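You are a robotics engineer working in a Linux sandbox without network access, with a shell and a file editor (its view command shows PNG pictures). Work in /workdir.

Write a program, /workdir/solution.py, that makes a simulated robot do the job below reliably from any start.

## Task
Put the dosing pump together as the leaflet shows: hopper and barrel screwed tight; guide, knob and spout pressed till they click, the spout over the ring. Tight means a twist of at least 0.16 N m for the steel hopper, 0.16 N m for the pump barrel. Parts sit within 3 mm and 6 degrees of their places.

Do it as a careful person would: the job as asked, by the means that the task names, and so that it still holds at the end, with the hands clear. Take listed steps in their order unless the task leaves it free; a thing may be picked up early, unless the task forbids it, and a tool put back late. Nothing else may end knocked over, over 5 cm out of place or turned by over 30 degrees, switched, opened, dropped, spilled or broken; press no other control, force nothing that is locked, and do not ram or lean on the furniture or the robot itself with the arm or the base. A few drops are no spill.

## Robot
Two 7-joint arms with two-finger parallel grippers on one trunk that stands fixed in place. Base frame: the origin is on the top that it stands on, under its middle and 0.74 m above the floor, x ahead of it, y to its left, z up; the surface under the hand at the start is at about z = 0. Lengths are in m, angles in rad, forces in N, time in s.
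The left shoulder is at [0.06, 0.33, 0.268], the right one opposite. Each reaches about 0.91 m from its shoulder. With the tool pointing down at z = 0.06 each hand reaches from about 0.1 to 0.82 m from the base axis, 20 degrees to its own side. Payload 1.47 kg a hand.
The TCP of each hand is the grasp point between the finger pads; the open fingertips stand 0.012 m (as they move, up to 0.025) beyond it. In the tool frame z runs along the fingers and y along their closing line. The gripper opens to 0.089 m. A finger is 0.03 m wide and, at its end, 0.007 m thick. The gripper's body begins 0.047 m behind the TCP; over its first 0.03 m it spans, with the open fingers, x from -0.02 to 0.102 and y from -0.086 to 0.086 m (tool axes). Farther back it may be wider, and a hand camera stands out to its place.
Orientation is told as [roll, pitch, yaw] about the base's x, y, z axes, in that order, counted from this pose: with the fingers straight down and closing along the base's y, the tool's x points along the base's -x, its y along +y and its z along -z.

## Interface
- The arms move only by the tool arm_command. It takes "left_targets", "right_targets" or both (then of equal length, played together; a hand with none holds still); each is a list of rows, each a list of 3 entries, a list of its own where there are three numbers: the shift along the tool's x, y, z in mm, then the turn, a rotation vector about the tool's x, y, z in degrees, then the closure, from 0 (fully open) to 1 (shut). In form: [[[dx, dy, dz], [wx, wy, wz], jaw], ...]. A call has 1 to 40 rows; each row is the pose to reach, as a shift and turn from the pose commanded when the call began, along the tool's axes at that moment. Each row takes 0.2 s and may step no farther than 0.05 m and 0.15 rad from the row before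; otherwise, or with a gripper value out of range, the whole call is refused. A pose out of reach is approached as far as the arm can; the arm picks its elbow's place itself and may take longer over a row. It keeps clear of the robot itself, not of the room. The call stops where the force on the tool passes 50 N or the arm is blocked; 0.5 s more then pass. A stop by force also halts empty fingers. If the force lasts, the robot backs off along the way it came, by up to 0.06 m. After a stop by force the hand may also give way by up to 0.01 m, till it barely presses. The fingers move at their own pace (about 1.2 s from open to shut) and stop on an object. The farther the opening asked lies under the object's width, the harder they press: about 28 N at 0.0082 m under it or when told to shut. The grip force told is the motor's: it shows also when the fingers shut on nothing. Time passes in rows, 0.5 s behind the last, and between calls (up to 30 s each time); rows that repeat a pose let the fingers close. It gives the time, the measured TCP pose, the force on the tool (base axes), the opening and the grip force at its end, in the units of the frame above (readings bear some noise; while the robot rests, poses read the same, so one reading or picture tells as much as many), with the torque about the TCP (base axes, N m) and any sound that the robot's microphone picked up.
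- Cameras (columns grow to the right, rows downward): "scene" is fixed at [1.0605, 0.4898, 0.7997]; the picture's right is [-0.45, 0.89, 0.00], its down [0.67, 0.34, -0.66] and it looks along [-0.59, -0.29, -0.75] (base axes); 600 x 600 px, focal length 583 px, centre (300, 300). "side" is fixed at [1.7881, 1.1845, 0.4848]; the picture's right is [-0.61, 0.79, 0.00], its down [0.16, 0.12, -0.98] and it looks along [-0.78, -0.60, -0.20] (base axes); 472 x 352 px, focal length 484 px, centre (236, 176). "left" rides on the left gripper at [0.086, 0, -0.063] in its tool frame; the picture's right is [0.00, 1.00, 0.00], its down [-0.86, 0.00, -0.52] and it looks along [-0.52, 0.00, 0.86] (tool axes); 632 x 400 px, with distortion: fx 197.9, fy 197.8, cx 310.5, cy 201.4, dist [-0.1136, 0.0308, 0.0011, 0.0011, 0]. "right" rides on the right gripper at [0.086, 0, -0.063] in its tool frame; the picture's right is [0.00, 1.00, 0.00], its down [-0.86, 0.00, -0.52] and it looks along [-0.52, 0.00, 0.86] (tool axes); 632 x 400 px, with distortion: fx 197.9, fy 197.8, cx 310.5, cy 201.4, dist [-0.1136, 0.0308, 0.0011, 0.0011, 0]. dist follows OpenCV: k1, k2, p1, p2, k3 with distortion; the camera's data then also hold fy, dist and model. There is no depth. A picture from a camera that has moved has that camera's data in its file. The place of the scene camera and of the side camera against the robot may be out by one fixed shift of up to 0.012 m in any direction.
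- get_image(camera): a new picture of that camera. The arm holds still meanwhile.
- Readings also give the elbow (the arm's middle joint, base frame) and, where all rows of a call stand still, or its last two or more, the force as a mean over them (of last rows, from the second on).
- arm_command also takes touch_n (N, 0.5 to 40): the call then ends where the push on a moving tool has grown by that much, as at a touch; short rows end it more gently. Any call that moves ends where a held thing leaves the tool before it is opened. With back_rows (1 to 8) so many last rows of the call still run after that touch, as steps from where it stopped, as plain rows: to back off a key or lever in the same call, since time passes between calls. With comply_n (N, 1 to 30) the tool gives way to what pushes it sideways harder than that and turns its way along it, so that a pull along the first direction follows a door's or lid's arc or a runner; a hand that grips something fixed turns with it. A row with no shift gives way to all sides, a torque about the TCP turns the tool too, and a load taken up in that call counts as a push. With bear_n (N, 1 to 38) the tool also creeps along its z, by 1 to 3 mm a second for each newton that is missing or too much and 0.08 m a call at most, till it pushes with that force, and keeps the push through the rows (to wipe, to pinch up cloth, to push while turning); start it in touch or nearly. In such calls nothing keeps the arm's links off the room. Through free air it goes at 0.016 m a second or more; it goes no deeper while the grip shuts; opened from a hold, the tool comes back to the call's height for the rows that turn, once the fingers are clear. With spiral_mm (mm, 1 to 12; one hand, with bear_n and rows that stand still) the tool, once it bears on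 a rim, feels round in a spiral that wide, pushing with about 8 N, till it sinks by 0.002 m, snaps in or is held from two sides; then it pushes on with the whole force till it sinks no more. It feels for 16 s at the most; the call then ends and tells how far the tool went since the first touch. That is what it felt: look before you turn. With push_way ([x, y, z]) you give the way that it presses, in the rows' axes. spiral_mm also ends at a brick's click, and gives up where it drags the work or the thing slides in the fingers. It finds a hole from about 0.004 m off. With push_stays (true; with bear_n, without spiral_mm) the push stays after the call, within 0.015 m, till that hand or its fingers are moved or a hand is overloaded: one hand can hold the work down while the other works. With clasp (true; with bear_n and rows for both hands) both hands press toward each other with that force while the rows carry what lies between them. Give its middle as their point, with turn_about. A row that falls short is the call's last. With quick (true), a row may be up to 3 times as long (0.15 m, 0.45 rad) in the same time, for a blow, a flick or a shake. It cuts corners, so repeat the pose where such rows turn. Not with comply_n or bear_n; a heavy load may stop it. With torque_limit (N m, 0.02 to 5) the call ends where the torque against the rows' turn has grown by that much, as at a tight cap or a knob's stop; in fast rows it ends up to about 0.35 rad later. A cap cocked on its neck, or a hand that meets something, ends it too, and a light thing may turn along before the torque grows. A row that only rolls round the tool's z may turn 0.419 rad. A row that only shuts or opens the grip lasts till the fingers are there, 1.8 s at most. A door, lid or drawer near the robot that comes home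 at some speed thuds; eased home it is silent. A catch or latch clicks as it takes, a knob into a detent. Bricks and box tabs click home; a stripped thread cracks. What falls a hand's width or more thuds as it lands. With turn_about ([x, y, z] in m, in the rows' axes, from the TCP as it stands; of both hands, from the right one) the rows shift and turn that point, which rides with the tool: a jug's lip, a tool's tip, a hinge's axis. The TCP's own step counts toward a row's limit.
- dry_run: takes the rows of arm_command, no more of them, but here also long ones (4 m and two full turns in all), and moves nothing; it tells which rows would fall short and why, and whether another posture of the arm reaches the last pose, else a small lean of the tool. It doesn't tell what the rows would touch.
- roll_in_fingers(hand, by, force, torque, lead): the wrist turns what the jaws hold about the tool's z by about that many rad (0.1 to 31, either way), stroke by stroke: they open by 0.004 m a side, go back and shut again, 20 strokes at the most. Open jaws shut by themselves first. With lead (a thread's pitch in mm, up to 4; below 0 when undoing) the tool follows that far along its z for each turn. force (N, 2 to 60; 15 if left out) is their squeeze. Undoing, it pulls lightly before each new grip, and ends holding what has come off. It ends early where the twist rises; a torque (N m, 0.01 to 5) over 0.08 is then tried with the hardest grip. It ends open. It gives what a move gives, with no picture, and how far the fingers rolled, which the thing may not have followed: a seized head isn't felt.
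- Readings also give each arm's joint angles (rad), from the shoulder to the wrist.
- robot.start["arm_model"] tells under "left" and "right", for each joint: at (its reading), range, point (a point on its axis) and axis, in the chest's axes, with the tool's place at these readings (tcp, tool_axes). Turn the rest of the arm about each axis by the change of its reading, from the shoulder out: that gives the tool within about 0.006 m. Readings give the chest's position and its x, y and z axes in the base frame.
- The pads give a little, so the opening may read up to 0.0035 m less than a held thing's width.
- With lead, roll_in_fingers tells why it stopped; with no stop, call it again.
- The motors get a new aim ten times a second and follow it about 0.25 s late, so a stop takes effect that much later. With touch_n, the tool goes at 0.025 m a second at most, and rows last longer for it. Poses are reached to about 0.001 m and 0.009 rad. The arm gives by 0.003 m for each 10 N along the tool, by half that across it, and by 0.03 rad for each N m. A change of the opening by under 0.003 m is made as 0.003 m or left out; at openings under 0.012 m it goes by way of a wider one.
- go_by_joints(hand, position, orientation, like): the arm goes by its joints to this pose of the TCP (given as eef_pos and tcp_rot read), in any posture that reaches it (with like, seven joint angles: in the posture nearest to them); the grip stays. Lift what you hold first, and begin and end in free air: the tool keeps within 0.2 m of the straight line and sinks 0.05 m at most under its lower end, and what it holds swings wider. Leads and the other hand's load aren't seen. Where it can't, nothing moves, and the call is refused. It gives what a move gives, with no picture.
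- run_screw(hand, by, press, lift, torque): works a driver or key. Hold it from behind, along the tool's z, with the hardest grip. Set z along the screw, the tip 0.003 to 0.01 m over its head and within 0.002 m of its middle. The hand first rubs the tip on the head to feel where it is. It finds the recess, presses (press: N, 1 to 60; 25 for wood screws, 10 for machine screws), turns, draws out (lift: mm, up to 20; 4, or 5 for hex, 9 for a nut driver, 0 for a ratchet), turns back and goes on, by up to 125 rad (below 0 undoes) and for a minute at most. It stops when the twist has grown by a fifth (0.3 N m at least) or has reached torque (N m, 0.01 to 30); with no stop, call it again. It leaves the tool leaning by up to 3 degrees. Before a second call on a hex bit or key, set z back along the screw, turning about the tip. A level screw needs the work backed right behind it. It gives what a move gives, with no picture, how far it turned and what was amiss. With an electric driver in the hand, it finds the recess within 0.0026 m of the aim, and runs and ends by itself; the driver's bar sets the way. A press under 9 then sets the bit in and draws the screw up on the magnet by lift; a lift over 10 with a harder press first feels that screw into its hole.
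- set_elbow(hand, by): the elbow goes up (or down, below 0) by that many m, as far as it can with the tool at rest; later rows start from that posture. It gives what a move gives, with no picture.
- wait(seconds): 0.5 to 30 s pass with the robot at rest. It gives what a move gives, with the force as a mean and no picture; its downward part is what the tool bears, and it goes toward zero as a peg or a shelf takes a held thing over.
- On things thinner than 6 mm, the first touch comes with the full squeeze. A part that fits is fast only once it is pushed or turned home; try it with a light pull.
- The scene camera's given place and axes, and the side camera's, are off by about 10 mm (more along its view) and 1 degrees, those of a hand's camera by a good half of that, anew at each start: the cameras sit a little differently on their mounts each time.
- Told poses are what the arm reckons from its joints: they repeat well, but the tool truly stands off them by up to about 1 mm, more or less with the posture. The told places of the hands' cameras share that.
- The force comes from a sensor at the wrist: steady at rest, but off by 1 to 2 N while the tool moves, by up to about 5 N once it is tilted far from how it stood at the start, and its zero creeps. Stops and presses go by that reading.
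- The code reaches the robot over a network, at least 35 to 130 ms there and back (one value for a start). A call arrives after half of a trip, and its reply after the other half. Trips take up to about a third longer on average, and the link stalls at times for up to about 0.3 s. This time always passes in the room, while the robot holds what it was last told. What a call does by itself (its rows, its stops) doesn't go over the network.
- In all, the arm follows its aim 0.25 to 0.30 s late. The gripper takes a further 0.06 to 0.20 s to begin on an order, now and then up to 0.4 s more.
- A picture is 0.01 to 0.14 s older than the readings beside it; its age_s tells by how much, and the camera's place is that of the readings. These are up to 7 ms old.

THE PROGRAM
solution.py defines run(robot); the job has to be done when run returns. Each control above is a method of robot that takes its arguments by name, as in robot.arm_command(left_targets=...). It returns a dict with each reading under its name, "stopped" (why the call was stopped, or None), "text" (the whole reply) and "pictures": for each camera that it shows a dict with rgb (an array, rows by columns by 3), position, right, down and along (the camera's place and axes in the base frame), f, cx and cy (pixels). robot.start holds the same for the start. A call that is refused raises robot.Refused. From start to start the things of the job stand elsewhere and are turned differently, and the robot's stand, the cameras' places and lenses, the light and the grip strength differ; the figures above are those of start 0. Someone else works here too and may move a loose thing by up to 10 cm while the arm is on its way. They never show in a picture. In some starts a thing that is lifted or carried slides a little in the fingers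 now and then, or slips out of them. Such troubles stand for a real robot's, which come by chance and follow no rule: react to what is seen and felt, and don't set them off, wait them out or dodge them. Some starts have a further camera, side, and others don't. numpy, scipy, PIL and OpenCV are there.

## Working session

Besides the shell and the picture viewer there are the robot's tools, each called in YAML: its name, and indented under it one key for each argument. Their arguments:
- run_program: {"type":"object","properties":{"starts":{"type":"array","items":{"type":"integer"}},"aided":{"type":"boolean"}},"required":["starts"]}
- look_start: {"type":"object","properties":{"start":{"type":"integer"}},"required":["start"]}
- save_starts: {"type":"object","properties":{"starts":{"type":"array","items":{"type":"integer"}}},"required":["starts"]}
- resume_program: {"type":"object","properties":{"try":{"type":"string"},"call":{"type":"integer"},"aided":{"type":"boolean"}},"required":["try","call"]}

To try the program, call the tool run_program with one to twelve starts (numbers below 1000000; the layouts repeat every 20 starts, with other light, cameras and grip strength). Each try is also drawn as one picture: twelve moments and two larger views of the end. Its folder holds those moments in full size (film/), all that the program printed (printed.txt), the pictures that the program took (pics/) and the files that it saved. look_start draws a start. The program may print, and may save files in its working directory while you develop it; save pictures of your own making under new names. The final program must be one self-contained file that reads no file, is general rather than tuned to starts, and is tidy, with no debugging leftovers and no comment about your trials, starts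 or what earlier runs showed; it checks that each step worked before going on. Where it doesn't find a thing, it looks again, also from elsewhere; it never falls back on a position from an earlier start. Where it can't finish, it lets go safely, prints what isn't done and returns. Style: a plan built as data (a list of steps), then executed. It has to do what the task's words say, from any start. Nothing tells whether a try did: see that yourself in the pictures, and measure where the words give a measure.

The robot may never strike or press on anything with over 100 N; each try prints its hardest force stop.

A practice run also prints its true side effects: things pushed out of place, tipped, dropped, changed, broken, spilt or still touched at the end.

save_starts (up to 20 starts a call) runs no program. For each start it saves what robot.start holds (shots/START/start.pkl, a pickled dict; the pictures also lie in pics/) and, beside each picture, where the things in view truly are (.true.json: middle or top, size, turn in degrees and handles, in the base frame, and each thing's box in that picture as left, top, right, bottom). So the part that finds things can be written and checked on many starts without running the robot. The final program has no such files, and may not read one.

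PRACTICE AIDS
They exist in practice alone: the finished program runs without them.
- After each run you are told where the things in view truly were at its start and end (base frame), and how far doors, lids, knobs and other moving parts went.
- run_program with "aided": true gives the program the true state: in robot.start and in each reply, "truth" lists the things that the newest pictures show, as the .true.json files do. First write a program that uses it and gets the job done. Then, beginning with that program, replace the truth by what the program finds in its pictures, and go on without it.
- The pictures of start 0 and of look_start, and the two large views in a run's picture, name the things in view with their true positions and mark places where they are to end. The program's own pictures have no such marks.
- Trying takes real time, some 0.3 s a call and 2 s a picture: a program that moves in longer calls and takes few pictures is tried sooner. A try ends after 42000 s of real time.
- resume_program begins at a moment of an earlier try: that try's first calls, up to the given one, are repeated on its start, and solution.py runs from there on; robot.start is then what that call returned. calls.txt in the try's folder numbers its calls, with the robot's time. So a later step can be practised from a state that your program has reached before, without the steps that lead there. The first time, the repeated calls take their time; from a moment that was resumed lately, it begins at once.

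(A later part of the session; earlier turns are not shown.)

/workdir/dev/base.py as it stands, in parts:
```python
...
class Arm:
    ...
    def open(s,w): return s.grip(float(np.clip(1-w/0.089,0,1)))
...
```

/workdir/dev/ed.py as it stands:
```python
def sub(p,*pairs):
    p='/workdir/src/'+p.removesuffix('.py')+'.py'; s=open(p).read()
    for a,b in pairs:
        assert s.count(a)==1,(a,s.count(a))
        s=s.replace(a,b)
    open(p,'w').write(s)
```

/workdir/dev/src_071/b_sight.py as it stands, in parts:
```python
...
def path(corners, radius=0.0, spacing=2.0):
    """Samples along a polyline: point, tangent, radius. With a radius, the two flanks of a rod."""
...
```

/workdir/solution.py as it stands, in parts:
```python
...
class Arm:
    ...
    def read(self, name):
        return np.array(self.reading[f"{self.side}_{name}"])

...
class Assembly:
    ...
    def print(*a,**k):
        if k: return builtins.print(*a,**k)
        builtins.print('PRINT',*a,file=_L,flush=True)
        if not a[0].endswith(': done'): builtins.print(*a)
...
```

```bash
cd /workdir && sed -n 248,275p runs/071_start116/log.txt | grep -v "^     follow" | cut -c1-150; sed -n 303,309p runs/071_start116/calls.txt; for s in 117 116 123; do echo == $s; sed -n '/attempt filling spout/,$p' runs/071_start$s/log.txt | grep "RIM\|DOWN\|SWUNG\|EASE\|weight\|grip tilt" | sed 's/filling spout//' | cut -c1-125; done
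```

```text
PRINT piston knob: the fingers did not get hold of it
#306 recover 
#308 attempt piston knob
#308 survey 
     rise -0.6 share 0.04 TRUE [297.0, 304.0] y-179.0 t0 z[4.0, 28.0]
     FIND [297.3, 303.1, 3.5] y0.0 lean 0 share 0.67
     FIND [324.0, 171.6, 25.1] y0.0 lean 180 share 0.47
     FIND [286.0, 309.5, 12.0] y-118.7 lean 62 share 0.51
    FALLEN ([297.3, 303.1, 15.6], 0) TRUE [297.0, 304.0] y-179.0 t0 z[4.0, 28.0]
    grip tilt 0.00 None world 0.00 w30 rest 0.00 swivel 0.60
    elbow 0.30 [-0.08, 0.35, 0.53] [0.11, -0.68, 0.0, 2.98, 0.0, 0.85, 0.6]
    spot piston knob pic 55 moved 0.5 TRUE [297.0, 304.0] y-179.0 t0 z[4.0, 28.0]
    spot piston knob pic 56 moved 0.1 TRUE [297.0, 304.0] y-179.0 t0 z[4.0, 28.0]
#334 take 
   #336 t624 touch_=6 p [296.4, 302.9, 33.4] rot [-0.0, 0.0, -2.66] F [0.0, 0.3, 2.0] Tz 0.01 w51.6 q6 0.42  w 1 (left hand): the force on the too 
    weight 0.40 TRUE [296.0, 303.0] y-179.0 t0 z[33.0, 57.0]
#339 carry 
     rise 0.6 share 0.59 TRUE [533.0, 123.0] y-121.0 t1 z[225.0, 250.0]
    spot pump base pic 57 moved 0.6 TRUE [556.0, 172.0] y86.0 t0 z[0.0, 90.0]
     rise 0.5 share 0.54 TRUE [537.0, 183.0] y-121.0 t1 z[195.0, 219.0]
303 546.7 s arm_command
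304 547.7 s arm_command
305 549.5 s arm_command
306 551.3 s arm_command
307 552.5 s arm_command
308 553.7 s arm_command
309 558.7 s arm_command
== 117
    grip tilt 0.54 1.27 world 0.54 w19 rest 0.00 swivel 1.62
    weight 0.50 TRUE [250.0, 298.0] y179.0 t2 z[54.0, 110.0]
    RIM  [510.6, 311.4, 76.2] seat [510.9, 310.8, 65.0] TRUE [534.0, 310.0] y87.0 t1 z[76.0, 132.0] [-1.51, -1.6, 0.74]
    RIM  [512.3, 310.1, 77.2] seat [511.0, 310.8, 65.0] TRUE [536.0, 309.0] y87.0 t2 z[77.0, 133.0] [-1.51, -1.6, 0.73]
    RIM  [510.6, 311.3, 76.2] seat [511.0, 310.8, 65.0] TRUE [534.0, 310.0] y87.0 t1 z[76.0, 132.0] [-1.52, -1.6, 0.73]
    RIM  [510.8, 312.2, 75.3] seat [511.0, 310.8, 65.0] TRUE [534.0, 310.0] y86.0 t2 z[76.0, 132.0] [-1.52, -1.59, 0.72]
    SWUNG TRUE [535.0, 310.0] y86.0 t2 z[89.0, 145.0]
    RIM  [510.7, 310.0, 77.0] seat [511.0, 310.8, 65.0] TRUE [534.0, 308.0] y86.0 t2 z[78.0, 134.0] [-1.52, -1.58, 0.7]
    RIM  [511.7, 310.7, 76.8] seat [510.7, 310.8, 65.0] TRUE [535.0, 309.0] y87.0 t2 z[78.0, 133.0] [-1.52, -1.58, 0.7]
    RIM  [512.3, 309.7, 77.0] seat [510.7, 310.8, 65.0] TRUE [536.0, 308.0] y87.0 t2 z[78.0, 133.0] [-1.52, -1.57, 0.7]
    RIM  [512.4, 310.9, 77.0] seat [510.7, 310.8, 65.0] TRUE [536.0, 309.0] y86.0 t2 z[78.0, 134.0] [-1.52, -1.58, 0.69]
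    RIM  [511.2, 312.0, 76.0] seat [510.7, 310.8, 65.0] TRUE [535.0, 310.0] y87.0 t1 z[77.0, 132.0] [-1.52, -1.58, 0.69]
    RIM  [511.1, 312.1, 75.6] seat [510.8, 310.8, 65.0] TRUE [535.0, 310.0] y87.0 t1 z[76.0, 132.0] [-1.52, -1.58, 0.68]
    RIM  [509.6, 312.3, 75.6] seat [510.8, 310.8, 65.0] TRUE [533.0, 311.0] y86.0 t4 z[76.0, 134.0] [-1.52, -1.57, 0.68]
    RIM  [509.9, 311.6, 76.2] seat [510.8, 310.8, 65.0] TRUE [534.0, 310.0] y86.0 t4 z[77.0, 135.0] [-1.52, -1.57, 0.68]
    SWUNG TRUE [534.0, 310.0] y86.0 t4 z[88.0, 147.0]
    RIM  [510.0, 310.3, 77.1] seat [510.8, 310.8, 65.0] TRUE [534.0, 309.0] y86.0 t3 z[77.0, 135.0] [-1.52, -1.56, 0.66]
    RIM  [511.8, 310.4, 76.9] seat [511.1, 310.8, 65.0] TRUE [536.0, 309.0] y86.0 t3 z[77.0, 135.0] [-1.52, -1.55, 0.65]
    RIM  [513.3, 310.1, 76.9] seat [511.1, 310.8, 65.0] TRUE [537.0, 308.0] y86.0 t3 z[77.0, 135.0] [-1.52, -1.55, 0.65]
    RIM  [512.1, 310.8, 76.9] seat [511.1, 310.8, 65.0] TRUE [536.0, 309.0] y86.0 t3 z[77.0, 135.0] [-1.52, -1.55, 0.64]
    RIM  [511.9, 311.4, 76.7] seat [511.1, 310.8, 65.0] TRUE [535.0, 310.0] y86.0 t4 z[77.0, 135.0] [-1.53, -1.55, 0.64]
    RIM  [513.2, 311.1, 77.0] seat [510.9, 310.8, 65.0] TRUE [537.0, 310.0] y86.0 t3 z[77.0, 135.0] [-1.52, -1.54, 0.64]
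    RIM  [511.0, 311.3, 76.1] seat [510.9, 310.8, 65.0] TRUE [534.0, 310.0] y86.0 t3 z[77.0, 134.0] [-1.53, -1.54, 0.63]
    RIM  [510.0, 312.1, 72.9] seat [510.9, 310.8, 65.0] TRUE [534.0, 311.0] y86.0 t3 z[73.0, 131.0] [-1.54, -1.56, 0.62]
    EASE [510.6, 312.0, 64.6] TRUE [534.0, 310.0] y86.0 t3 z[65.0, 122.0]
== 116
    grip tilt 0.54 1.27 world 0.54 w19 rest 0.00 swivel 1.61
    weight 0.70 TRUE [250.0, 298.0] y180.0 t1 z[54.0, 110.0]
    RIM  [540.2, 238.6, 75.6] seat [539.9, 238.2, 65.0] TRUE [564.0, 237.0] y85.0 t1 z[75.0, 131.0] [-1.56, -1.63, 0.76]
    RIM  [540.4, 238.5, 76.1] seat [539.7, 238.3, 65.0] TRUE [564.0, 237.0] y85.0 t1 z[75.0, 131.0] [-1.56, -1.63, 0.76]
    RIM  [539.3, 238.9, 75.6] seat [539.7, 238.3, 65.0] TRUE [563.0, 237.0] y85.0 t1 z[76.0, 131.0] [-1.56, -1.62, 0.76]
    RIM  [539.7, 239.0, 75.9] seat [539.7, 238.3, 65.0] TRUE [563.0, 237.0] y85.0 t1 z[77.0, 132.0] [-1.56, -1.64, 0.75]
    SWUNG TRUE [564.0, 236.0] y85.0 t1 z[89.0, 144.0]
    RIM  [540.1, 238.5, 76.6] seat [539.7, 238.3, 65.0] TRUE [564.0, 237.0] y86.0 t1 z[77.0, 132.0] [-1.56, -1.62, 0.74]
    RIM  [540.6, 237.8, 76.9] seat [539.9, 238.2, 65.0] TRUE [564.0, 236.0] y85.0 t1 z[78.0, 132.0] [-1.56, -1.61, 0.74]
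    RIM  [539.6, 238.5, 76.1] seat [539.9, 238.2, 65.0] TRUE [563.0, 237.0] y85.0 t1 z[77.0, 132.0] [-1.57, -1.62, 0.72]
    RIM  [538.6, 238.7, 76.8] seat [539.9, 238.2, 65.0] TRUE [562.0, 237.0] y85.0 t1 z[77.0, 132.0] [-1.56, -1.61, 0.73]
    DOWN  [539.9, 239.2, 64.6] seat [539.9, 238.2, 65.0] TRUE [563.0, 237.0] y85.0 t1 z[65.0, 120.0] [-1.61, -1.66, 0.7]
== 123
    grip tilt 0.54 1.42 world 0.54 w19 rest 0.00 swivel 1.75
    weight 0.40 TRUE [250.0, 299.0] y-180.0 t2 z[54.0, 110.0]
    RIM  [531.7, 330.7, 77.0] seat [531.1, 329.4, 65.0] TRUE [554.0, 326.0] y81.0 t2 z[75.0, 131.0] [-1.54, -1.6, 0.77]
    RIM  [532.1, 330.2, 77.1] seat [530.9, 329.4, 65.0] TRUE [554.0, 326.0] y81.0 t2 z[76.0, 132.0] [-1.54, -1.59, 0.76]
    RIM  [529.8, 329.8, 78.1] seat [530.9, 329.4, 65.0] TRUE [552.0, 325.0] y81.0 t2 z[76.0, 133.0] [-1.53, -1.59, 0.76]
    RIM  [532.0, 330.5, 74.9] seat [530.9, 329.4, 65.0] TRUE [554.0, 326.0] y81.0 t2 z[73.0, 129.0] [-1.55, -1.58, 0.76]
    SWUNG TRUE [554.0, 326.0] y81.0 t1 z[88.0, 143.0]
    RIM  [529.8, 329.4, 78.1] seat [530.9, 329.4, 65.0] TRUE [552.0, 325.0] y81.0 t1 z[77.0, 132.0] [-1.54, -1.57, 0.74]
    RIM  [531.9, 329.8, 77.4] seat [531.0, 329.4, 65.0] TRUE [554.0, 326.0] y81.0 t1 z[77.0, 132.0] [-1.54, -1.57, 0.74]
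    RIM  [532.7, 328.7, 78.2] seat [531.0, 329.4, 65.0] TRUE [555.0, 325.0] y81.0 t1 z[77.0, 132.0] [-1.54, -1.57, 0.74]
    DOWN  [532.2, 330.2, 65.8] seat [531.0, 329.4, 65.0] TRUE [554.0, 326.0] y81.0 t1 z[65.0, 120.0] [-1.59, -1.61, 0.71]
```

```bash
cd /workdir && for r in 027 028 029 030 036 053 054 056 059; do for d in runs/${r}_*; do [ -f $d/log.txt ] && grep -q "attempt filling spout" $d/log.txt && echo -n "$(grep -c 'RIM filling' $d/log.txt) "; done; done; echo; for r in 068 069 071; do for d in runs/${r}_*; do echo -n "$(grep -c 'RIM filling' $d/log.txt) "; done; done; echo; for s in 068_start96 069_start102; do echo == $s; sed -n '/attempt filling spout/,$p' runs/$s/log.txt | grep "RIM\|DOWN\|SWUNG\|EASE" | sed 's/filling spout//' | cut -c1-100; done
```

```text
0 0 0 1 0 4 3 5 1 0 0 0 0 0 16 0 0 2 0 0 0 2 3 2 2 2 2 6 0 0 0 4 8 1 3 0 0 0 3 0 7 0 0 64 3 0 
0 0 7 0 5 0 0 0 1 0 14 0 0 0 0 8 20 0 1 7 0 0 0 
== 068_start96
    RIM  [540.7, 238.6, 77.1] seat [539.9, 238.5, 65.0] TRUE [564.0, 238.0] y88.0 t7 z[71.0, 133.0] 
    RIM  [540.7, 238.0, 77.1] seat [539.8, 238.5, 65.0] TRUE [564.0, 237.0] y88.0 t7 z[71.0, 133.0] 
    RIM  [542.3, 237.8, 75.2] seat [539.8, 238.5, 65.0] TRUE [566.0, 238.0] y88.0 t7 z[69.0, 131.0] 
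    RIM  [542.4, 237.7, 74.9] seat [539.8, 238.5, 65.0] TRUE [566.0, 237.0] y88.0 t7 z[69.0, 131.0] 
    SWUNG TRUE [567.0, 238.0] y89.0 t3 z[86.0, 143.0]
    RIM  [540.1, 239.3, 75.7] seat [539.8, 238.5, 65.0] TRUE [564.0, 239.0] y89.0 t0 z[76.0, 130.0] 
    RIM  [540.7, 237.8, 76.8] seat [539.7, 238.5, 65.0] TRUE [564.0, 237.0] y89.0 t1 z[76.0, 132.0] 
    RIM  [539.7, 238.3, 76.4] seat [539.7, 238.5, 65.0] TRUE [563.0, 238.0] y88.0 t1 z[76.0, 131.0] 
    DOWN  [540.4, 238.5, 65.1] seat [539.7, 238.5, 65.0] TRUE [564.0, 238.0] y89.0 t1 z[65.0, 120.0]
== 069_start102
    RIM  [440.2, 307.0, 76.2] seat [440.3, 307.4, 65.0] TRUE [455.0, 325.0] y142.0 t2 z[76.0, 132.0]
    RIM  [440.5, 308.1, 76.0] seat [440.3, 307.3, 65.0] TRUE [455.0, 326.0] y142.0 t1 z[76.0, 131.0]
    RIM  [440.9, 308.3, 76.1] seat [440.3, 307.3, 65.0] TRUE [456.0, 326.0] y142.0 t1 z[76.0, 132.0]
    RIM  [440.8, 308.1, 75.4] seat [440.3, 307.3, 65.0] TRUE [456.0, 326.0] y142.0 t2 z[75.0, 131.0]
    SWUNG TRUE [455.0, 328.0] y142.0 t2 z[88.0, 144.0]
    RIM  [440.3, 307.3, 76.0] seat [440.3, 307.3, 65.0] TRUE [455.0, 325.0] y142.0 t1 z[76.0, 131.0]
    DOWN  [440.7, 307.7, 64.5] seat [440.2, 307.3, 65.0] TRUE [455.0, 325.0] y142.0 t2 z[64.0, 120.0
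```

```bash
cd /workdir && python3 - <<'P'
import sys; sys.path.insert(0,'dev')
from ed import sub
sub('d_task',("if count in (3, 11) and not step.is_round:","if count in (7, 19) and not step.is_round:"))
sub('a_head',("LOW_ELBOW = 0.46      # its height with the upper arm swung well aside","LOW_ELBOW = 0.46  # the elbow's height with the upper arm swung well aside"))
P
./build.sh final; awk 'length>120{print FILENAME": "FNR": "length}' solution.py; python3 -m pyflakes solution.py 2>&1 | head; python3 - <<'P'
import ast,re
s=open('/workdir/solution.py').read(); t=ast.parse(s)
names=[n.name for n in ast.walk(t) if isinstance(n,(ast.FunctionDef,ast.ClassDef))]+[x.id for n in t.body if isinstance(n,ast.Assign) for tt in n.targets for x in ast.walk(tt) if isinstance(x,ast.Name)]+[a.asname or a.name for n in t.body if isinstance(n,(ast.Import,ast.ImportFrom)) for a in n.names]
print('used once:',[n for n in set(names) if len(re.findall(r'\b'+re.escape(n)+r'\b',s))<2]); print(len(s.split('\n')),'lines', re.findall(r'open\(|truth|pickle|json',s))
P
sed -n '1,/^class View/p' src/b_sight.py; sed -n '/^def search/,$p' src/b_sight.py
```

```text
solution.py: 1444: 122
python3.13: No module named pyflakes
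used once: ['__add__']
1590 lines []
# Shapes: the lines along which a picture of a thing shows edges. Their measures are in mm.

def unit(vectors):
    return vectors / np.linalg.norm(vectors, axis=-1, keepdims=True)


def path(corners, radius=0.0, spacing=2.0):
    """Samples along a polyline: point, tangent, radius. With a radius, the two flanks of a rod."""
    corners = np.array(corners, float)
    run = np.append(0, np.cumsum(np.linalg.norm(np.diff(corners, axis=0), axis=1)))
    count = int(np.ceil(run[-1] / spacing))
    at = (np.arange(count) + 0.5) * run[-1] / count
    points = np.stack([np.interp(at, run, column) for column in corners.T], axis=1)
    tangents = unit(np.diff(corners, axis=0))[np.searchsorted(run, at) - 1]
    return np.vstack([np.c_[points, tangents, np.full(count, flank)] for flank in {-radius, radius}])


def circle(radius, z, x=0.0, y=0.0):
    count = int(np.clip(2 * PI * radius / 1.5, 24, 72))
    angles = np.arange(count) * 2 * PI / count
    cos, sin, zero = np.cos(angles), np.sin(angles), np.zeros(count)
    return np.c_[x + radius * cos, y + radius * sin, zero + z, -sin, cos, zero, zero]


def wall(radius, low, high, x=0.0, y=0.0):
    return path([(x, y, low), (x, y, high)], radius)


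def drum(radius, low, high, x=0.0, y=0.0):
    return [circle(radius, low, x, y), wall(radius, low, high, x, y), circle(radius, high, x, y)]


def oblong(left, right, front, back, z, corner=1.0):
    sides = [[(left + corner, y, z), (right - corner, y, z)] for y in (front, back)]
    sides += [[(x, front + corner, z), (x, back - corner, z)] for x in (left, right)]
    return [path(side, spacing=3.0) for side in sides]


@dataclass
class Shape:
    lines: list              # of samples
    drums: list              # the solid, as upright cylinders (radius, low, high, x, y) ...
    boxes: tuple = ()        # ... and boxes (left, right, front, back, high)
    glass: tuple = ()        # cylinders that hide nothing
    paint: str = ""          # the colour that it shows ...
    painted: tuple = (0, 0)  # ... on a circle (radius, z)

    def __post_init__(self):
        samples = np.vstack(self.lines)
        self.points, self.tangents, self.radii = samples[:, :3] / 1000, samples[:, 3:6], samples[:, 6:] / 1000
        self.spots = circle(*self.painted)[::4, :3] / 1000
        self.drums, self.glass = ([(*cylinder, 0, 0)[:5] for cylinder in kind] for kind in (self.drums, self.glass))

    @property
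    def top(self):
        return max(cylinder[2] for cylinder in self.drums + self.glass) / 1000

    def shifted(self, shift):
        x, y, z = 1000 * np.array(shift)
        drums, glass = ([np.add(cylinder, (0, z, z, x, y)) for cylinder in kind] for kind in (self.drums, self.glass))
        boxes = tuple(np.add(box, (x, x, y, y, z)) for box in self.boxes)
        return Shape([line + [x, y, z, 0, 0, 0, 0] for line in self.lines], drums, boxes, glass)

    def beside(self, other):
        """The shape with another one in the way."""
        return replace(self, drums=self.drums + other.drums, boxes=self.boxes + other.boxes,
                       glass=self.glass + other.glass)

    def __add__(self, other):
        return replace(self.beside(other), lines=self.lines + other.lines)

    def holds(self, points):
        x, y, z = np.moveaxis(1000 * points, -1, 0)
        inside = np.zeros(x.shape, bool)
        for radius, low, high, at_x, at_y in self.drums:
            inside |= (np.hypot(x - at_x, y - at_y) < radius - 0.2) & (z > low) & (z < high - 0.2)
        for left, right, front, back, high in self.boxes:
            inside |= (x > left + 0.2) & (x < right - 0.2) & (y > front + 0.2) & (y < back - 0.2) & (z < high - 0.2)
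        return inside

    def solids(self, place):
        """The corners of its cylinders."""
        return [place.world(np.vstack([circle(radius, z, x, y)[:, :3] for z in (low, high)]) / 1000)
                for radius, low, high, x, y in self.drums + self.glass]

    def posts(self, place):
        """The upright cylinders that enclose it: top x, y, z and radius."""
        tops = [(x, y, high, radius) for radius, _, high, x, y in self.drums + self.glass]
        for left, right, front, back, high in self.boxes:
            half = (back - front) / 2
            tops += [(x, front + half, high, half + 4) for x in np.linspace(left + half - 2, right - half + 2, 5)]
        tops = np.array(tops) / 1000
        return np.c_[place.world(tops[:, :3]), tops[:, 3]]

    def outline(self, eye):
        """The edge points that are seen from a place in the shape's frame, and their tangents."""
        across = eye - self.points
        across -= self.tangents * np.sum(across * self.tangents, axis=1, keepdims=True)
        ratio = np.clip(self.radii / np.linalg.norm(across, axis=1, keepdims=True), -1, 1)
        across = unit(across)
        points = self.points + self.radii * (ratio * across + np.sqrt(1 - ratio ** 2) * np.cross(self.tangents, across))
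        probes = points[:, None] + unit(eye - points)[:, None] * PROBES[:, None]
        seen = ~self.holds(probes).any(axis=1)
        return points[seen], self.tangents[seen]


PROBES = np.append(np.geomspace(0.001, 0.025, 12), np.arange(0.032, 0.18, 0.009))
BASE = Shape(
    [*oblong(-99.2, 99.2, -54.2, 54.2, 7, 9), *oblong(-88, 88, -4, 44, 77.8), circle(5, 77.8, 66, 20),
     circle(14, 78.8, -62, 20), circle(14.1, 90, -62, 20), circle(10.2, 89.6, -62, 20),
     circle(16.6, 78.8, 8, 20), circle(16.6, 90, 8, 20), circle(13.3, 89.6, 8, 20)],
    [(14, 78, 89.6, -62, 20), (16.5, 78, 89.6, 8, 20)], boxes=((-88, 88, -4, 44, 77.8), (-99, 99, -54, 54, 7)))
BOSS = Shape([circle(16.6, 78.8), circle(16.6, 90), circle(13.3, 89.6)], [(16.5, 78, 89.6)],
             paint="pale", painted=(21, 78))
COLLAR = Shape([*drum(9.2, 15.2, 34.3), wall(3.1, 35, 47)], [(9.2, 15.2, 34.3)], paint="pale", painted=(15, 14.5))
SHAPES = {
    "inlet valve": Shape([circle(9.1, 1.2), circle(9.1, 4), wall(9.1, 1, 8), wall(6.6, 11, 27), circle(6.5, 27.8)],
                         [(9, 1.2, 4), (8.5, 4, 8), (6.5, 8, 27.5)], paint="pale", painted=(3, 26)),
    "steel hopper": Shape([circle(29.6, 98), circle(26.9, 97.8), wall(29.3, 51, 98)],
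                          [(29.3, 51, 97.8), (20, 0, 51)], paint="dark", painted=(15, 98)),
    "hopper lid": Shape([circle(30.2, 9.8), wall(9.1, 12, 26), circle(6.9, 28), circle(9.1, 26.5)],
                        [(30, 0, 9.8), (9, 9.8, 26.5)], paint="blue", painted=(22, 10)),
    "pump barrel": Shape([circle(22.3, 18.5), circle(12.5, 18.5), wall(15.9, 20, 75), circle(16, 75), circle(12.5, 75)],
                         [(22, 0, 18.5)], glass=[(16, 18.5, 75)], paint="pale", painted=(19, 18)),
    "pump piston": Shape([circle(12, 12.6), wall(4.8, 13, 103), circle(5, 103.3)],
                         [(12, 0, 12.6), (4.8, 12.6, 103.3)], paint="pale", painted=(10, 12)),
    "rod guide": Shape([*drum(19.5, 0.2, 14.9), circle(5.1, 14.9)], [(19.5, 0, 14.9)], paint="blue", painted=(13, 15)),
    "piston knob": Shape([*drum(14.7, 11, 20.8), circle(12, 24.2), circle(10.5, 0.4)],
                         [(10, 0, 11), (14.7, 11, 20.8), (12, 20.8, 24.2)], paint="dark", painted=(13, 22.5)),
    "filling spout": Shape([path([(0, -8, 50.7), (0, -44, 50.7), (0, -49.7, 48.5), (0, -52, 43), (0, -52, 21)], 3.1),
                            *drum(9.2, 15.2, 34.3)], [(9.2, 15.2, 34.3)],
                           glass=[(4, 21 if y < -50 else 46, 54, 0, y) for y in range(0, -53, -13)]),
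}
# The parts as they stand in their trays, two of them in a holder.
LOOSE_SHAPES = {
    **SHAPES,
    "pump piston": SHAPES["pump piston"] + Shape([circle(17.3, 7.7)], [(17, 0, 7.7)]),
    "filling spout": SHAPES["filling spout"] + Shape(oblong(-22, 22, -18.4, 18.4, 14.5), [], glass=[(28, -20, 14.5)]),
}


@dataclass
class Body:
    """A round part that has fallen: how it rests, what it shows then, and how the fingers can take it."""
    profile: list  # its corners (radius, z), from the foot up
    rings: list    # the circles (radius, z) that show on it
    paint: str
    waist: float   # the z at which the fingers take it
    rests: tuple   # its leans on the way from upside down to upright

    def __post_init__(self):
        self.radii, self.heights = np.array(self.profile).T / 1000
        slices = [(1000 * self.radius((z + 1) / 1000), z, z + 2) for z in np.arange(0, self.profile[-1][1] - 1, 2)]
        drums = [(min(one, other), low, high) for (one, low), (other, high) in pairwise(self.profile) if high > low]
        self.shape = Shape([circle(*ring) for ring in self.rings] + [wall(*piece) for piece in slices], drums,
                           paint=self.paint, painted=(700 * self.radius(self.waist / 1000), self.waist))

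    def radius(self, z):
        return np.interp(z, self.heights, self.radii)

    def over_floor(self, z, lean):
        """How high a point of its axis lies when it rests at a lean."""
        return np.max(self.radii * np.sin(lean) + (z - self.heights) * np.cos(lean))

    def nearest_rest(self, lean):
        return min(self.rests, key=lambda rest: abs(rest - lean))

    def next_rest(self, lean):
        """The most upright rest that one swing of the hand takes it to."""
        return min(rest for rest in self.rests if rest > self.nearest_rest(lean) - (TILTS[-1] - TILTS[0]))

    def stances(self, lean, count):
        """Its places on a tray's floor at so many headings, with its middle over the origin."""
        middle = self.heights[-1] / 2
        hubs = [standing((TRAY_FLOOR + self.over_floor(middle, lean)) * UP, yaw, lean)
                for yaw in np.arange(count) * 2 * PI / count]
        return [replace(hub, foot=hub.world(-middle * UP)) for hub in hubs]

    def grips(self, lean, rest, tilts):
        """The grips that take it at a lean and set it down at a rest, with the hand off the floor both times."""
        waist, length = self.waist / 1000, self.heights[-1]
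        ways = [(2 * self.radius(waist), waist, side * PI / 2) for side in (1, -1)]
        if max(abs(lean - PI / 2), abs(rest - PI / 2)) < 0.2 and length < 0.077:
            ways += [(length, length / 2, facing) for facing in (0.0, PI)]
        grips = []
        for width, pad, facing in ways:
            room = np.array([self.over_floor(pad, lean), self.over_floor(pad, rest) + 0.005 * (rest > 0)]) - 0.0015
            depth = min(0.015, room.min() / 1.42)
            for tilt, aside in product(tilts, {0.015 - depth, depth - 0.015}):
                both = tilt + np.array([0, rest - lean]) * np.sin(facing)
                lowest = depth * np.cos(both) + 0.015 * np.abs(np.sin(both)) - aside * np.sin(both)
                if TILTS[0] <= both[1] <= TILTS[-1] and np.all(lowest < room):
                    opening = min(width + 0.016, FULL_OPENING)
                    grips.append(Grip(width, opening, pad, depth, tilt - lean * np.sin(facing), facing, aside, rest))
        return grips


BODIES = {
    "inlet valve": Body([(9.1, 0.7), (9.1, 7.5), (6.7, 11), (6.7, 28)], [(9, 0.7), (6.5, 28)], "pale", 22, (1.69, 0.0)),
    "steel hopper": Body([(20, 0), (20, 18), (14, 18), (29.4, 51), (29.4, 98)],
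                         [(14, 0), (20, 0), (20, 18), (29.4, 51), (29.4, 98), (26.9, 98)], "grey", 70, (1.45, 0.0)),
    "hopper lid": Body([(26.5, 0), (26.5, 5), (30.2, 5), (30.2, 9.8), (9.1, 9.8), (9.1, 27.5)],
                       [(26.5, 0), (26.5, 5), (30.2, 5), (30.2, 9.8)], "blue", 7.4, (PI, 2.47, 1.0, 0.0)),
    "pump barrel": Body([(22.2, 0), (22.2, 18.5), (15.9, 18.5), (15.9, 75)],
                        [(16.6, 0), (22.2, 0), (22.2, 18.5), (15.9, 75)], "", 46, (1.68, 0.0)),
    "pump piston": Body([(12.2, 0), (12.2, 12.6), (4.8, 12.6), (4.8, 103.3)],
                        [(12.2, 0), (12.2, 12.6), (4.8, 103.3)], "grey", 46, (1.67, 0.0)),
    "rod guide": Body([(19.5, 0), (19.5, 15)], [(19.5, 0), (16.3, 0), (19.5, 15)], "blue", 7.5, (PI, PI / 2, 0.0)),
    "piston knob": Body([(10.3, 0), (10.3, 11), (14.7, 11), (14.7, 21), (12, 24.2)],
                        [(5, 0), (10.3, 0), (14.7, 11), (14.7, 21), (12, 24.2)], "dark", 16, (PI, 1.42, 0.0)),
}


# Pictures

def ramp(values, low, high):
    return np.clip((values - low) / (high - low), 0, 1)


class View:
def search(shape, stances, area, taken, views, mount):
    """The likeliest places of a shape, in one of its stances, within an area and off the posts of other things."""
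    tile = np.stack(np.meshgrid(*[np.arange(-0.0225, 0.023, 0.003)] * 2, [0.0]), axis=-1).reshape(-1, 3)
    tiles = list(product(*(np.arange(area[axis], area[axis + 2], 0.048) + 0.024 for axis in (0, 1))))
    spots = np.concatenate([middle + tile[:, :2] for middle in tiles])
    scores = np.array([np.concatenate([likeness(shape, stance.moved(*middle), tile, views, mount) for middle in tiles])
                       for stance in stances])
    for *middle, _, radius in taken:
        scores[:, np.linalg.norm(spots - middle, axis=1) < radius + 0.005] = 0
    found = []
    for _ in range(3 if len(stances) == 1 else 12):
        stance, spot = np.unravel_index(scores.argmax(), scores.shape)
        found.append(stances[stance].moved(*spots[spot]))
        scores[:, np.linalg.norm(spots - spots[spot], axis=1) < 0.012] = 0
    return found


def mount_from_features(views):
    """How the camera sits on the hand, from features of the room that two pictures share."""
    sift = cv2.SIFT_create(contrastThreshold=0.015)
    rays, looks = {}, {}
    for index, view in enumerate(views):
        mask = cv2.erode(view.clear, np.ones((15, 15), np.uint8))
        points, look = sift.detectAndCompute(cv2.cvtColor(view.rgb, cv2.COLOR_RGB2GRAY), mask)
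        if len(points) > 1:
            pixels = np.array([point.pt for point in points]).reshape(-1, 1, 2) - 0.25
            flat = cv2.undistortPointsIter(pixels, view.lens, view.distortion, None, None, (3, 50, 1e-9))[:, 0]
            rays[index], looks[index] = np.c_[flat, np.ones(len(flat))], look
    pairs = [(i, j, rays[i][first.queryIdx], rays[j][first.trainIdx])
             for j, i in combinations(looks, 2) if np.linalg.norm(views[i].place - views[j].place) > 0.03
             for first, second in cv2.BFMatcher().knnMatch(looks[i], looks[j], k=2)
             if first.distance < 0.7 * second.distance]
    if not pairs:
        return np.zeros(6)
    one, other, one_ray, other_ray = map(np.array, zip(*pairs))

    def misses(mount):
        places, axes = map(np.array, zip(*(view.camera(mount) for view in views)))
        a, b = np.einsum("nij,nj->ni", axes[one], one_ray), np.einsum("nij,nj->ni", axes[other], other_ray)
        between = places[one] - places[other]
        scale = np.hypot(np.linalg.norm(np.cross(a, between), axis=1), np.linalg.norm(np.cross(b, between), axis=1))
        return views[0].lens[0, 0] * np.sum(np.cross(a, b) * between, axis=1) / scale

    mount = np.zeros(6)
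    for limit in (12, 5, 2, 1):
        good = np.abs(misses(mount)) < limit
        mount = least_squares(lambda m: np.append(misses(m)[good], 0.1 * m / MOUNT_SPREAD), mount, loss="cauchy",
                              f_scale=limit / 3, x_scale=MOUNT_SPREAD).x
    return mount
```

```bash
cd /workdir && cat dev/ed.py && grep -n "if is_seen and rise" src/d_task.py && awk 'length>120' solution.py && cat /tmp/chk.py; cat build.sh
```

```text
def sub(p,*pairs):
    p='/workdir/src/'+p.removesuffix('.py')+'.py'; s=open(p).read()
    for a,b in pairs:
        assert s.count(a)==1,(a,s.count(a))
        s=s.replace(a,b)
    open(p,'w').write(s)
511:            if is_seen and rise < min(0.003 + step.slack / 4, 0.006) and abs(swing) < np.radians(5 if self.fixed else 20):
            if is_seen and rise < min(0.003 + step.slack / 4, 0.006) and abs(swing) < np.radians(5 if self.fixed else 20):
import numpy as np
# base(x,y,yaw), valve, piston, lid, hopper, barrel, guide, knob, spout(x,y,z,yaw)
D={84:[(516,222,114),(524,157,92),(495,221,130),(523,158,183),(523,157,127),(494,221,116),(494,221,152),(495,221,186),(491,283,91,115)],
85:[(503,235,-111),(544,285,92),(520,220,130),(544,285,183),(544,286,127),(519,220,116),(519,220,152),(520,220,186),(477,174,91,-111)],
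86:[(562,224,-102),(595,280,92),(580,212,130),(594,280,183),(594,281,127),(580,212,116),(580,212,152),(580,212,186),(545,160,91,-102)],
87:[(561,207,116),(570,142,92),(540,205,130),(570,142,183),(570,142,127),(539,205,116),(539,205,152),(540,205,186),(534,268,91,117)],
88:[(448,204,4),(385,220,92),(455,225,130),(386,220,183),(385,220,127),(455,225,116),(455,225,152),(455,225,186),(514,207,91,3)],
90:[(516,254,64),(472,207,92),(501,271,130),(471,208,183),(471,207,127),(501,270,116),(501,270,152),(501,271,186),(547,311,91,61)],
91:[(549,169,-69),(545,234,92),(571,169,130),(545,235,183),(545,234,127),(570,169,116),(570,169,152),(571,169,186),(570,107,91,-70)],
92:[(492,211,-53),(471,272,92),(513,216,130),(471,272,183),(471,272,127),(513,216,116),(513,216,152),(513,216,186),(529,156,91,-54)],
93:[(526,221,-22),(477,263,92),(542,236,130),(477,263,183),(476,263,127),(541,236,116),(541,236,152),(542,236,186),(586,194,91,-24)],
94:[(518,195,-60),(503,258,92),(539,198,130),(504,258,183),(504,259,127),(539,198,116),(539,198,152),(539,198,186),(548,137,91,-61)]}
W=[(-62,20,92),(8,20,130),(-62,20,183),(-62,20,127),(8,20,116),(8,20,152),(8,20,186),(66,-3,91)]
for n,(b,*P) in D.items():
    a=np.radians(b[2]); R=np.array([[np.cos(a),-np.sin(a)],[np.sin(a),np.cos(a)]])
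    print(n,[round(float(np.linalg.norm(np.r_[R.T@(np.array(p[:2])-b[:2])-w[:2],p[2]-w[2]])),1) for p,w in zip(P,W)],'spout turn',P[-1][3]-b[2])
#!/bin/sh
# build.sh [final | N (index of the step to resume at)]
cd /workdir; cat src/a_head.py src/b_sight.py src/c_arm.py src/b_zeyes.py src/d_task.py > solution.py
[ "$1" = final ] || { cat src/z_dev.py >> solution.py; echo "RESUME_AT=${1:-0}" >> solution.py; }
cd /tmp && python3 -c "import sys; sys.path.insert(0,'/workdir'); sys.dont_write_bytecode=True; import solution"
```

```bash
cd /workdir && sed -n 485,540p src/d_task.py
```

```text
                cell, gaps = (0.0, 0.0), {}
            arm.must_go(arm.aim.shifted(0.004 * UP))
            arm.bring(*self.over_seat(self.carried().foot[2], arm.aim.yaw, cell))
        raise Trouble("it does not go into its seat")

    # Fixing it there

    def inspect(self, z):
        """Checks by sight that the part stands in its seat at a height; tells where it is."""
        arm, step = self.arm, self.step
        part = self.seated_shape(z)
        above = max(self.things[PUMP].shape.top, z + SHAPES[step.part].top) + 0.055
        for yaw in arm.aim.yaw - np.array([0.0, 0.8, 1.6]) * np.copysign(1, arm.aim.yaw - easy_yaw(arm.place)):
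            if not step.is_round:
                self.go_to_lookout(yaw)
            elif yaw != arm.aim.yaw or abs(arm.aim.tilt) > 0.3 or not self.is_over_seat():
                self.travel(Pose(self.seat(above).foot, yaw, 0.0).drawn_in())  # the camera's slant shows heights
            view = self.eyes.look()
            self.spot(PUMP, [view.without(SHAPES[step.part].solids(self.seat(z)), self.eyes.mount)])
            views = [view.without_glare()]
            rise = swing = 0.0
            if step.is_round:
                rise, share = self.eyes.rise(part, self.seat(z), views, np.arange(-0.006, 0.013, 0.002))
            else:
                swing, share = self.eyes.swing(part, self.seat(z), views)
            is_seen = share > (GLIMPSED if self.felt else SEEN) and rise > step.home - z - 0.004
            if is_seen and rise < min(0.003 + step.slack / 4, 0.006) and abs(swing) < np.radians(5 if self.fixed else 20):
                return self.seat(z).moved(z=min(rise, 0.0), yaw=swing)
        if not self.fixed:
            self.seated = self.felt = False
            self.places.pop(step.part, None)
            if is_seen:
                self.places[step.part] = self.seat(z).moved(z=rise, yaw=swing)
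        raise Trouble("it is not seen sitting in its seat")

    def screw(self):
        """Turns the part down its thread, stroke by stroke, until it is tight."""
        arm, step = self.arm, self.step
        place = self.inspect(step.loose)
        grip = self.go_over_seat(step.grips[:1]).pose(place, 0.0).place
        lowest = grip - (place.foot[2] - step.home) * UP
        opening = step.width + RELEASE
        low, high = self.choose_stroke(lowest, opening)
        arm.must_go(replace(arm.aim, place=at_height(arm.aim.place, grip[2] + 0.05)), Pose(grip + 0.05 * UP, high, 0.0))
        arm.set_opening(opening)
        arm.bring(np.zeros(3), grip + 0.03 * UP, high, 0.0, 0.001)
        arm.must_go(arm.aim.shifted(-0.03 * UP), touch_n=6)
        for _ in range(int(7 * PI / (high - low)) + 3):
            arm.bring(np.zeros(3), grip, high, 0.0, 0.001)
            idle = arm.twist
            arm.set_opening(0)
            self.check_hold()
            sink = (high - low) / (2 * PI) * THREAD_PITCH
            if not arm.go(Pose(arm.aim.place - sink * UP, low, 0.0), torque_limit=0.08) and self.tighten(low, idle):
                self.fixed = True
                return self.let_go()
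```

```bash
cd /workdir && python3 - <<'E'
import sys; sys.path.insert(0,'dev'); sys.dont_write_bytecode=True
from ed import sub
sub('d_task',("""            if is_seen and rise < min(0.003 + step.slack / 4, 0.006) and abs(swing) < np.radians(5 if self.fixed else 20):
""","""            is_aligned = abs(swing) < np.radians(5 if self.fixed else 20)
            if is_seen and is_aligned and rise < min(0.003 + step.slack / 4, 0.006):
"""))
E
./build.sh final; awk 'length>120' solution.py; wc -l solution.py; md5sum solution.py; rm -rf dev/src_072; cp -r src dev/src_072; tail -40 solution.py; ls
```

```text
1590 solution.py
c46f1775eee7cd3a31e4e2489dd6c27b  solution.py
            except Trouble as trouble:
                print(f"{step.part}: {trouble}")
                self.recover()
                if not attempts_left:
                    raise
        self.add_to_pump(step)

    def add_to_pump(self, step):
        del self.things[step.part]
        self.places.pop(step.part, None)
        pump = self.things[PUMP]
        self.things[PUMP] = replace(pump, shape=pump.shape + SHAPES[step.part].shifted((*step.seat, step.home)))
        if step.part == "hopper lid":
            self.things[PUMP] = replace(self.things[PUMP], mark=SHAPES[step.part], marked_at=(*step.seat, step.home))

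    def withdraw(self):
        """Sets a part that is still held back where it stood, and takes the hand clear of the pump."""
        arm = self.arm
        if self.hold:
            self.set_down([self.places[self.step.part]])
        arm.go(replace(arm.aim, place=at_height(arm.aim.place, max(arm.aim.place[2], OVER_THE_PUMP + 0.06))).drawn_in())


def run(robot):
    right = Arm(robot, "right", robot.start)
    job = None
    to_do = list(PLAN)
    try:
        right.park(RIGHT_HAND_REST)
        job = Assembly(Arm(robot, "left", right.reading))
        while to_do:
            job.do(to_do[0])
            print(f"{to_do.pop(0).part}: done")
    except Trouble as trouble:
        print(f"Not done: {', '.join(step.part for step in to_do)} ({trouble})")
    try:
        if job:
            job.withdraw()
    except Trouble as trouble:
        print(f"The hand is not clear of the work ({trouble})")
__pycache__
build.sh
dev
pics
runs
shots
solution.py
src
start0
view
```

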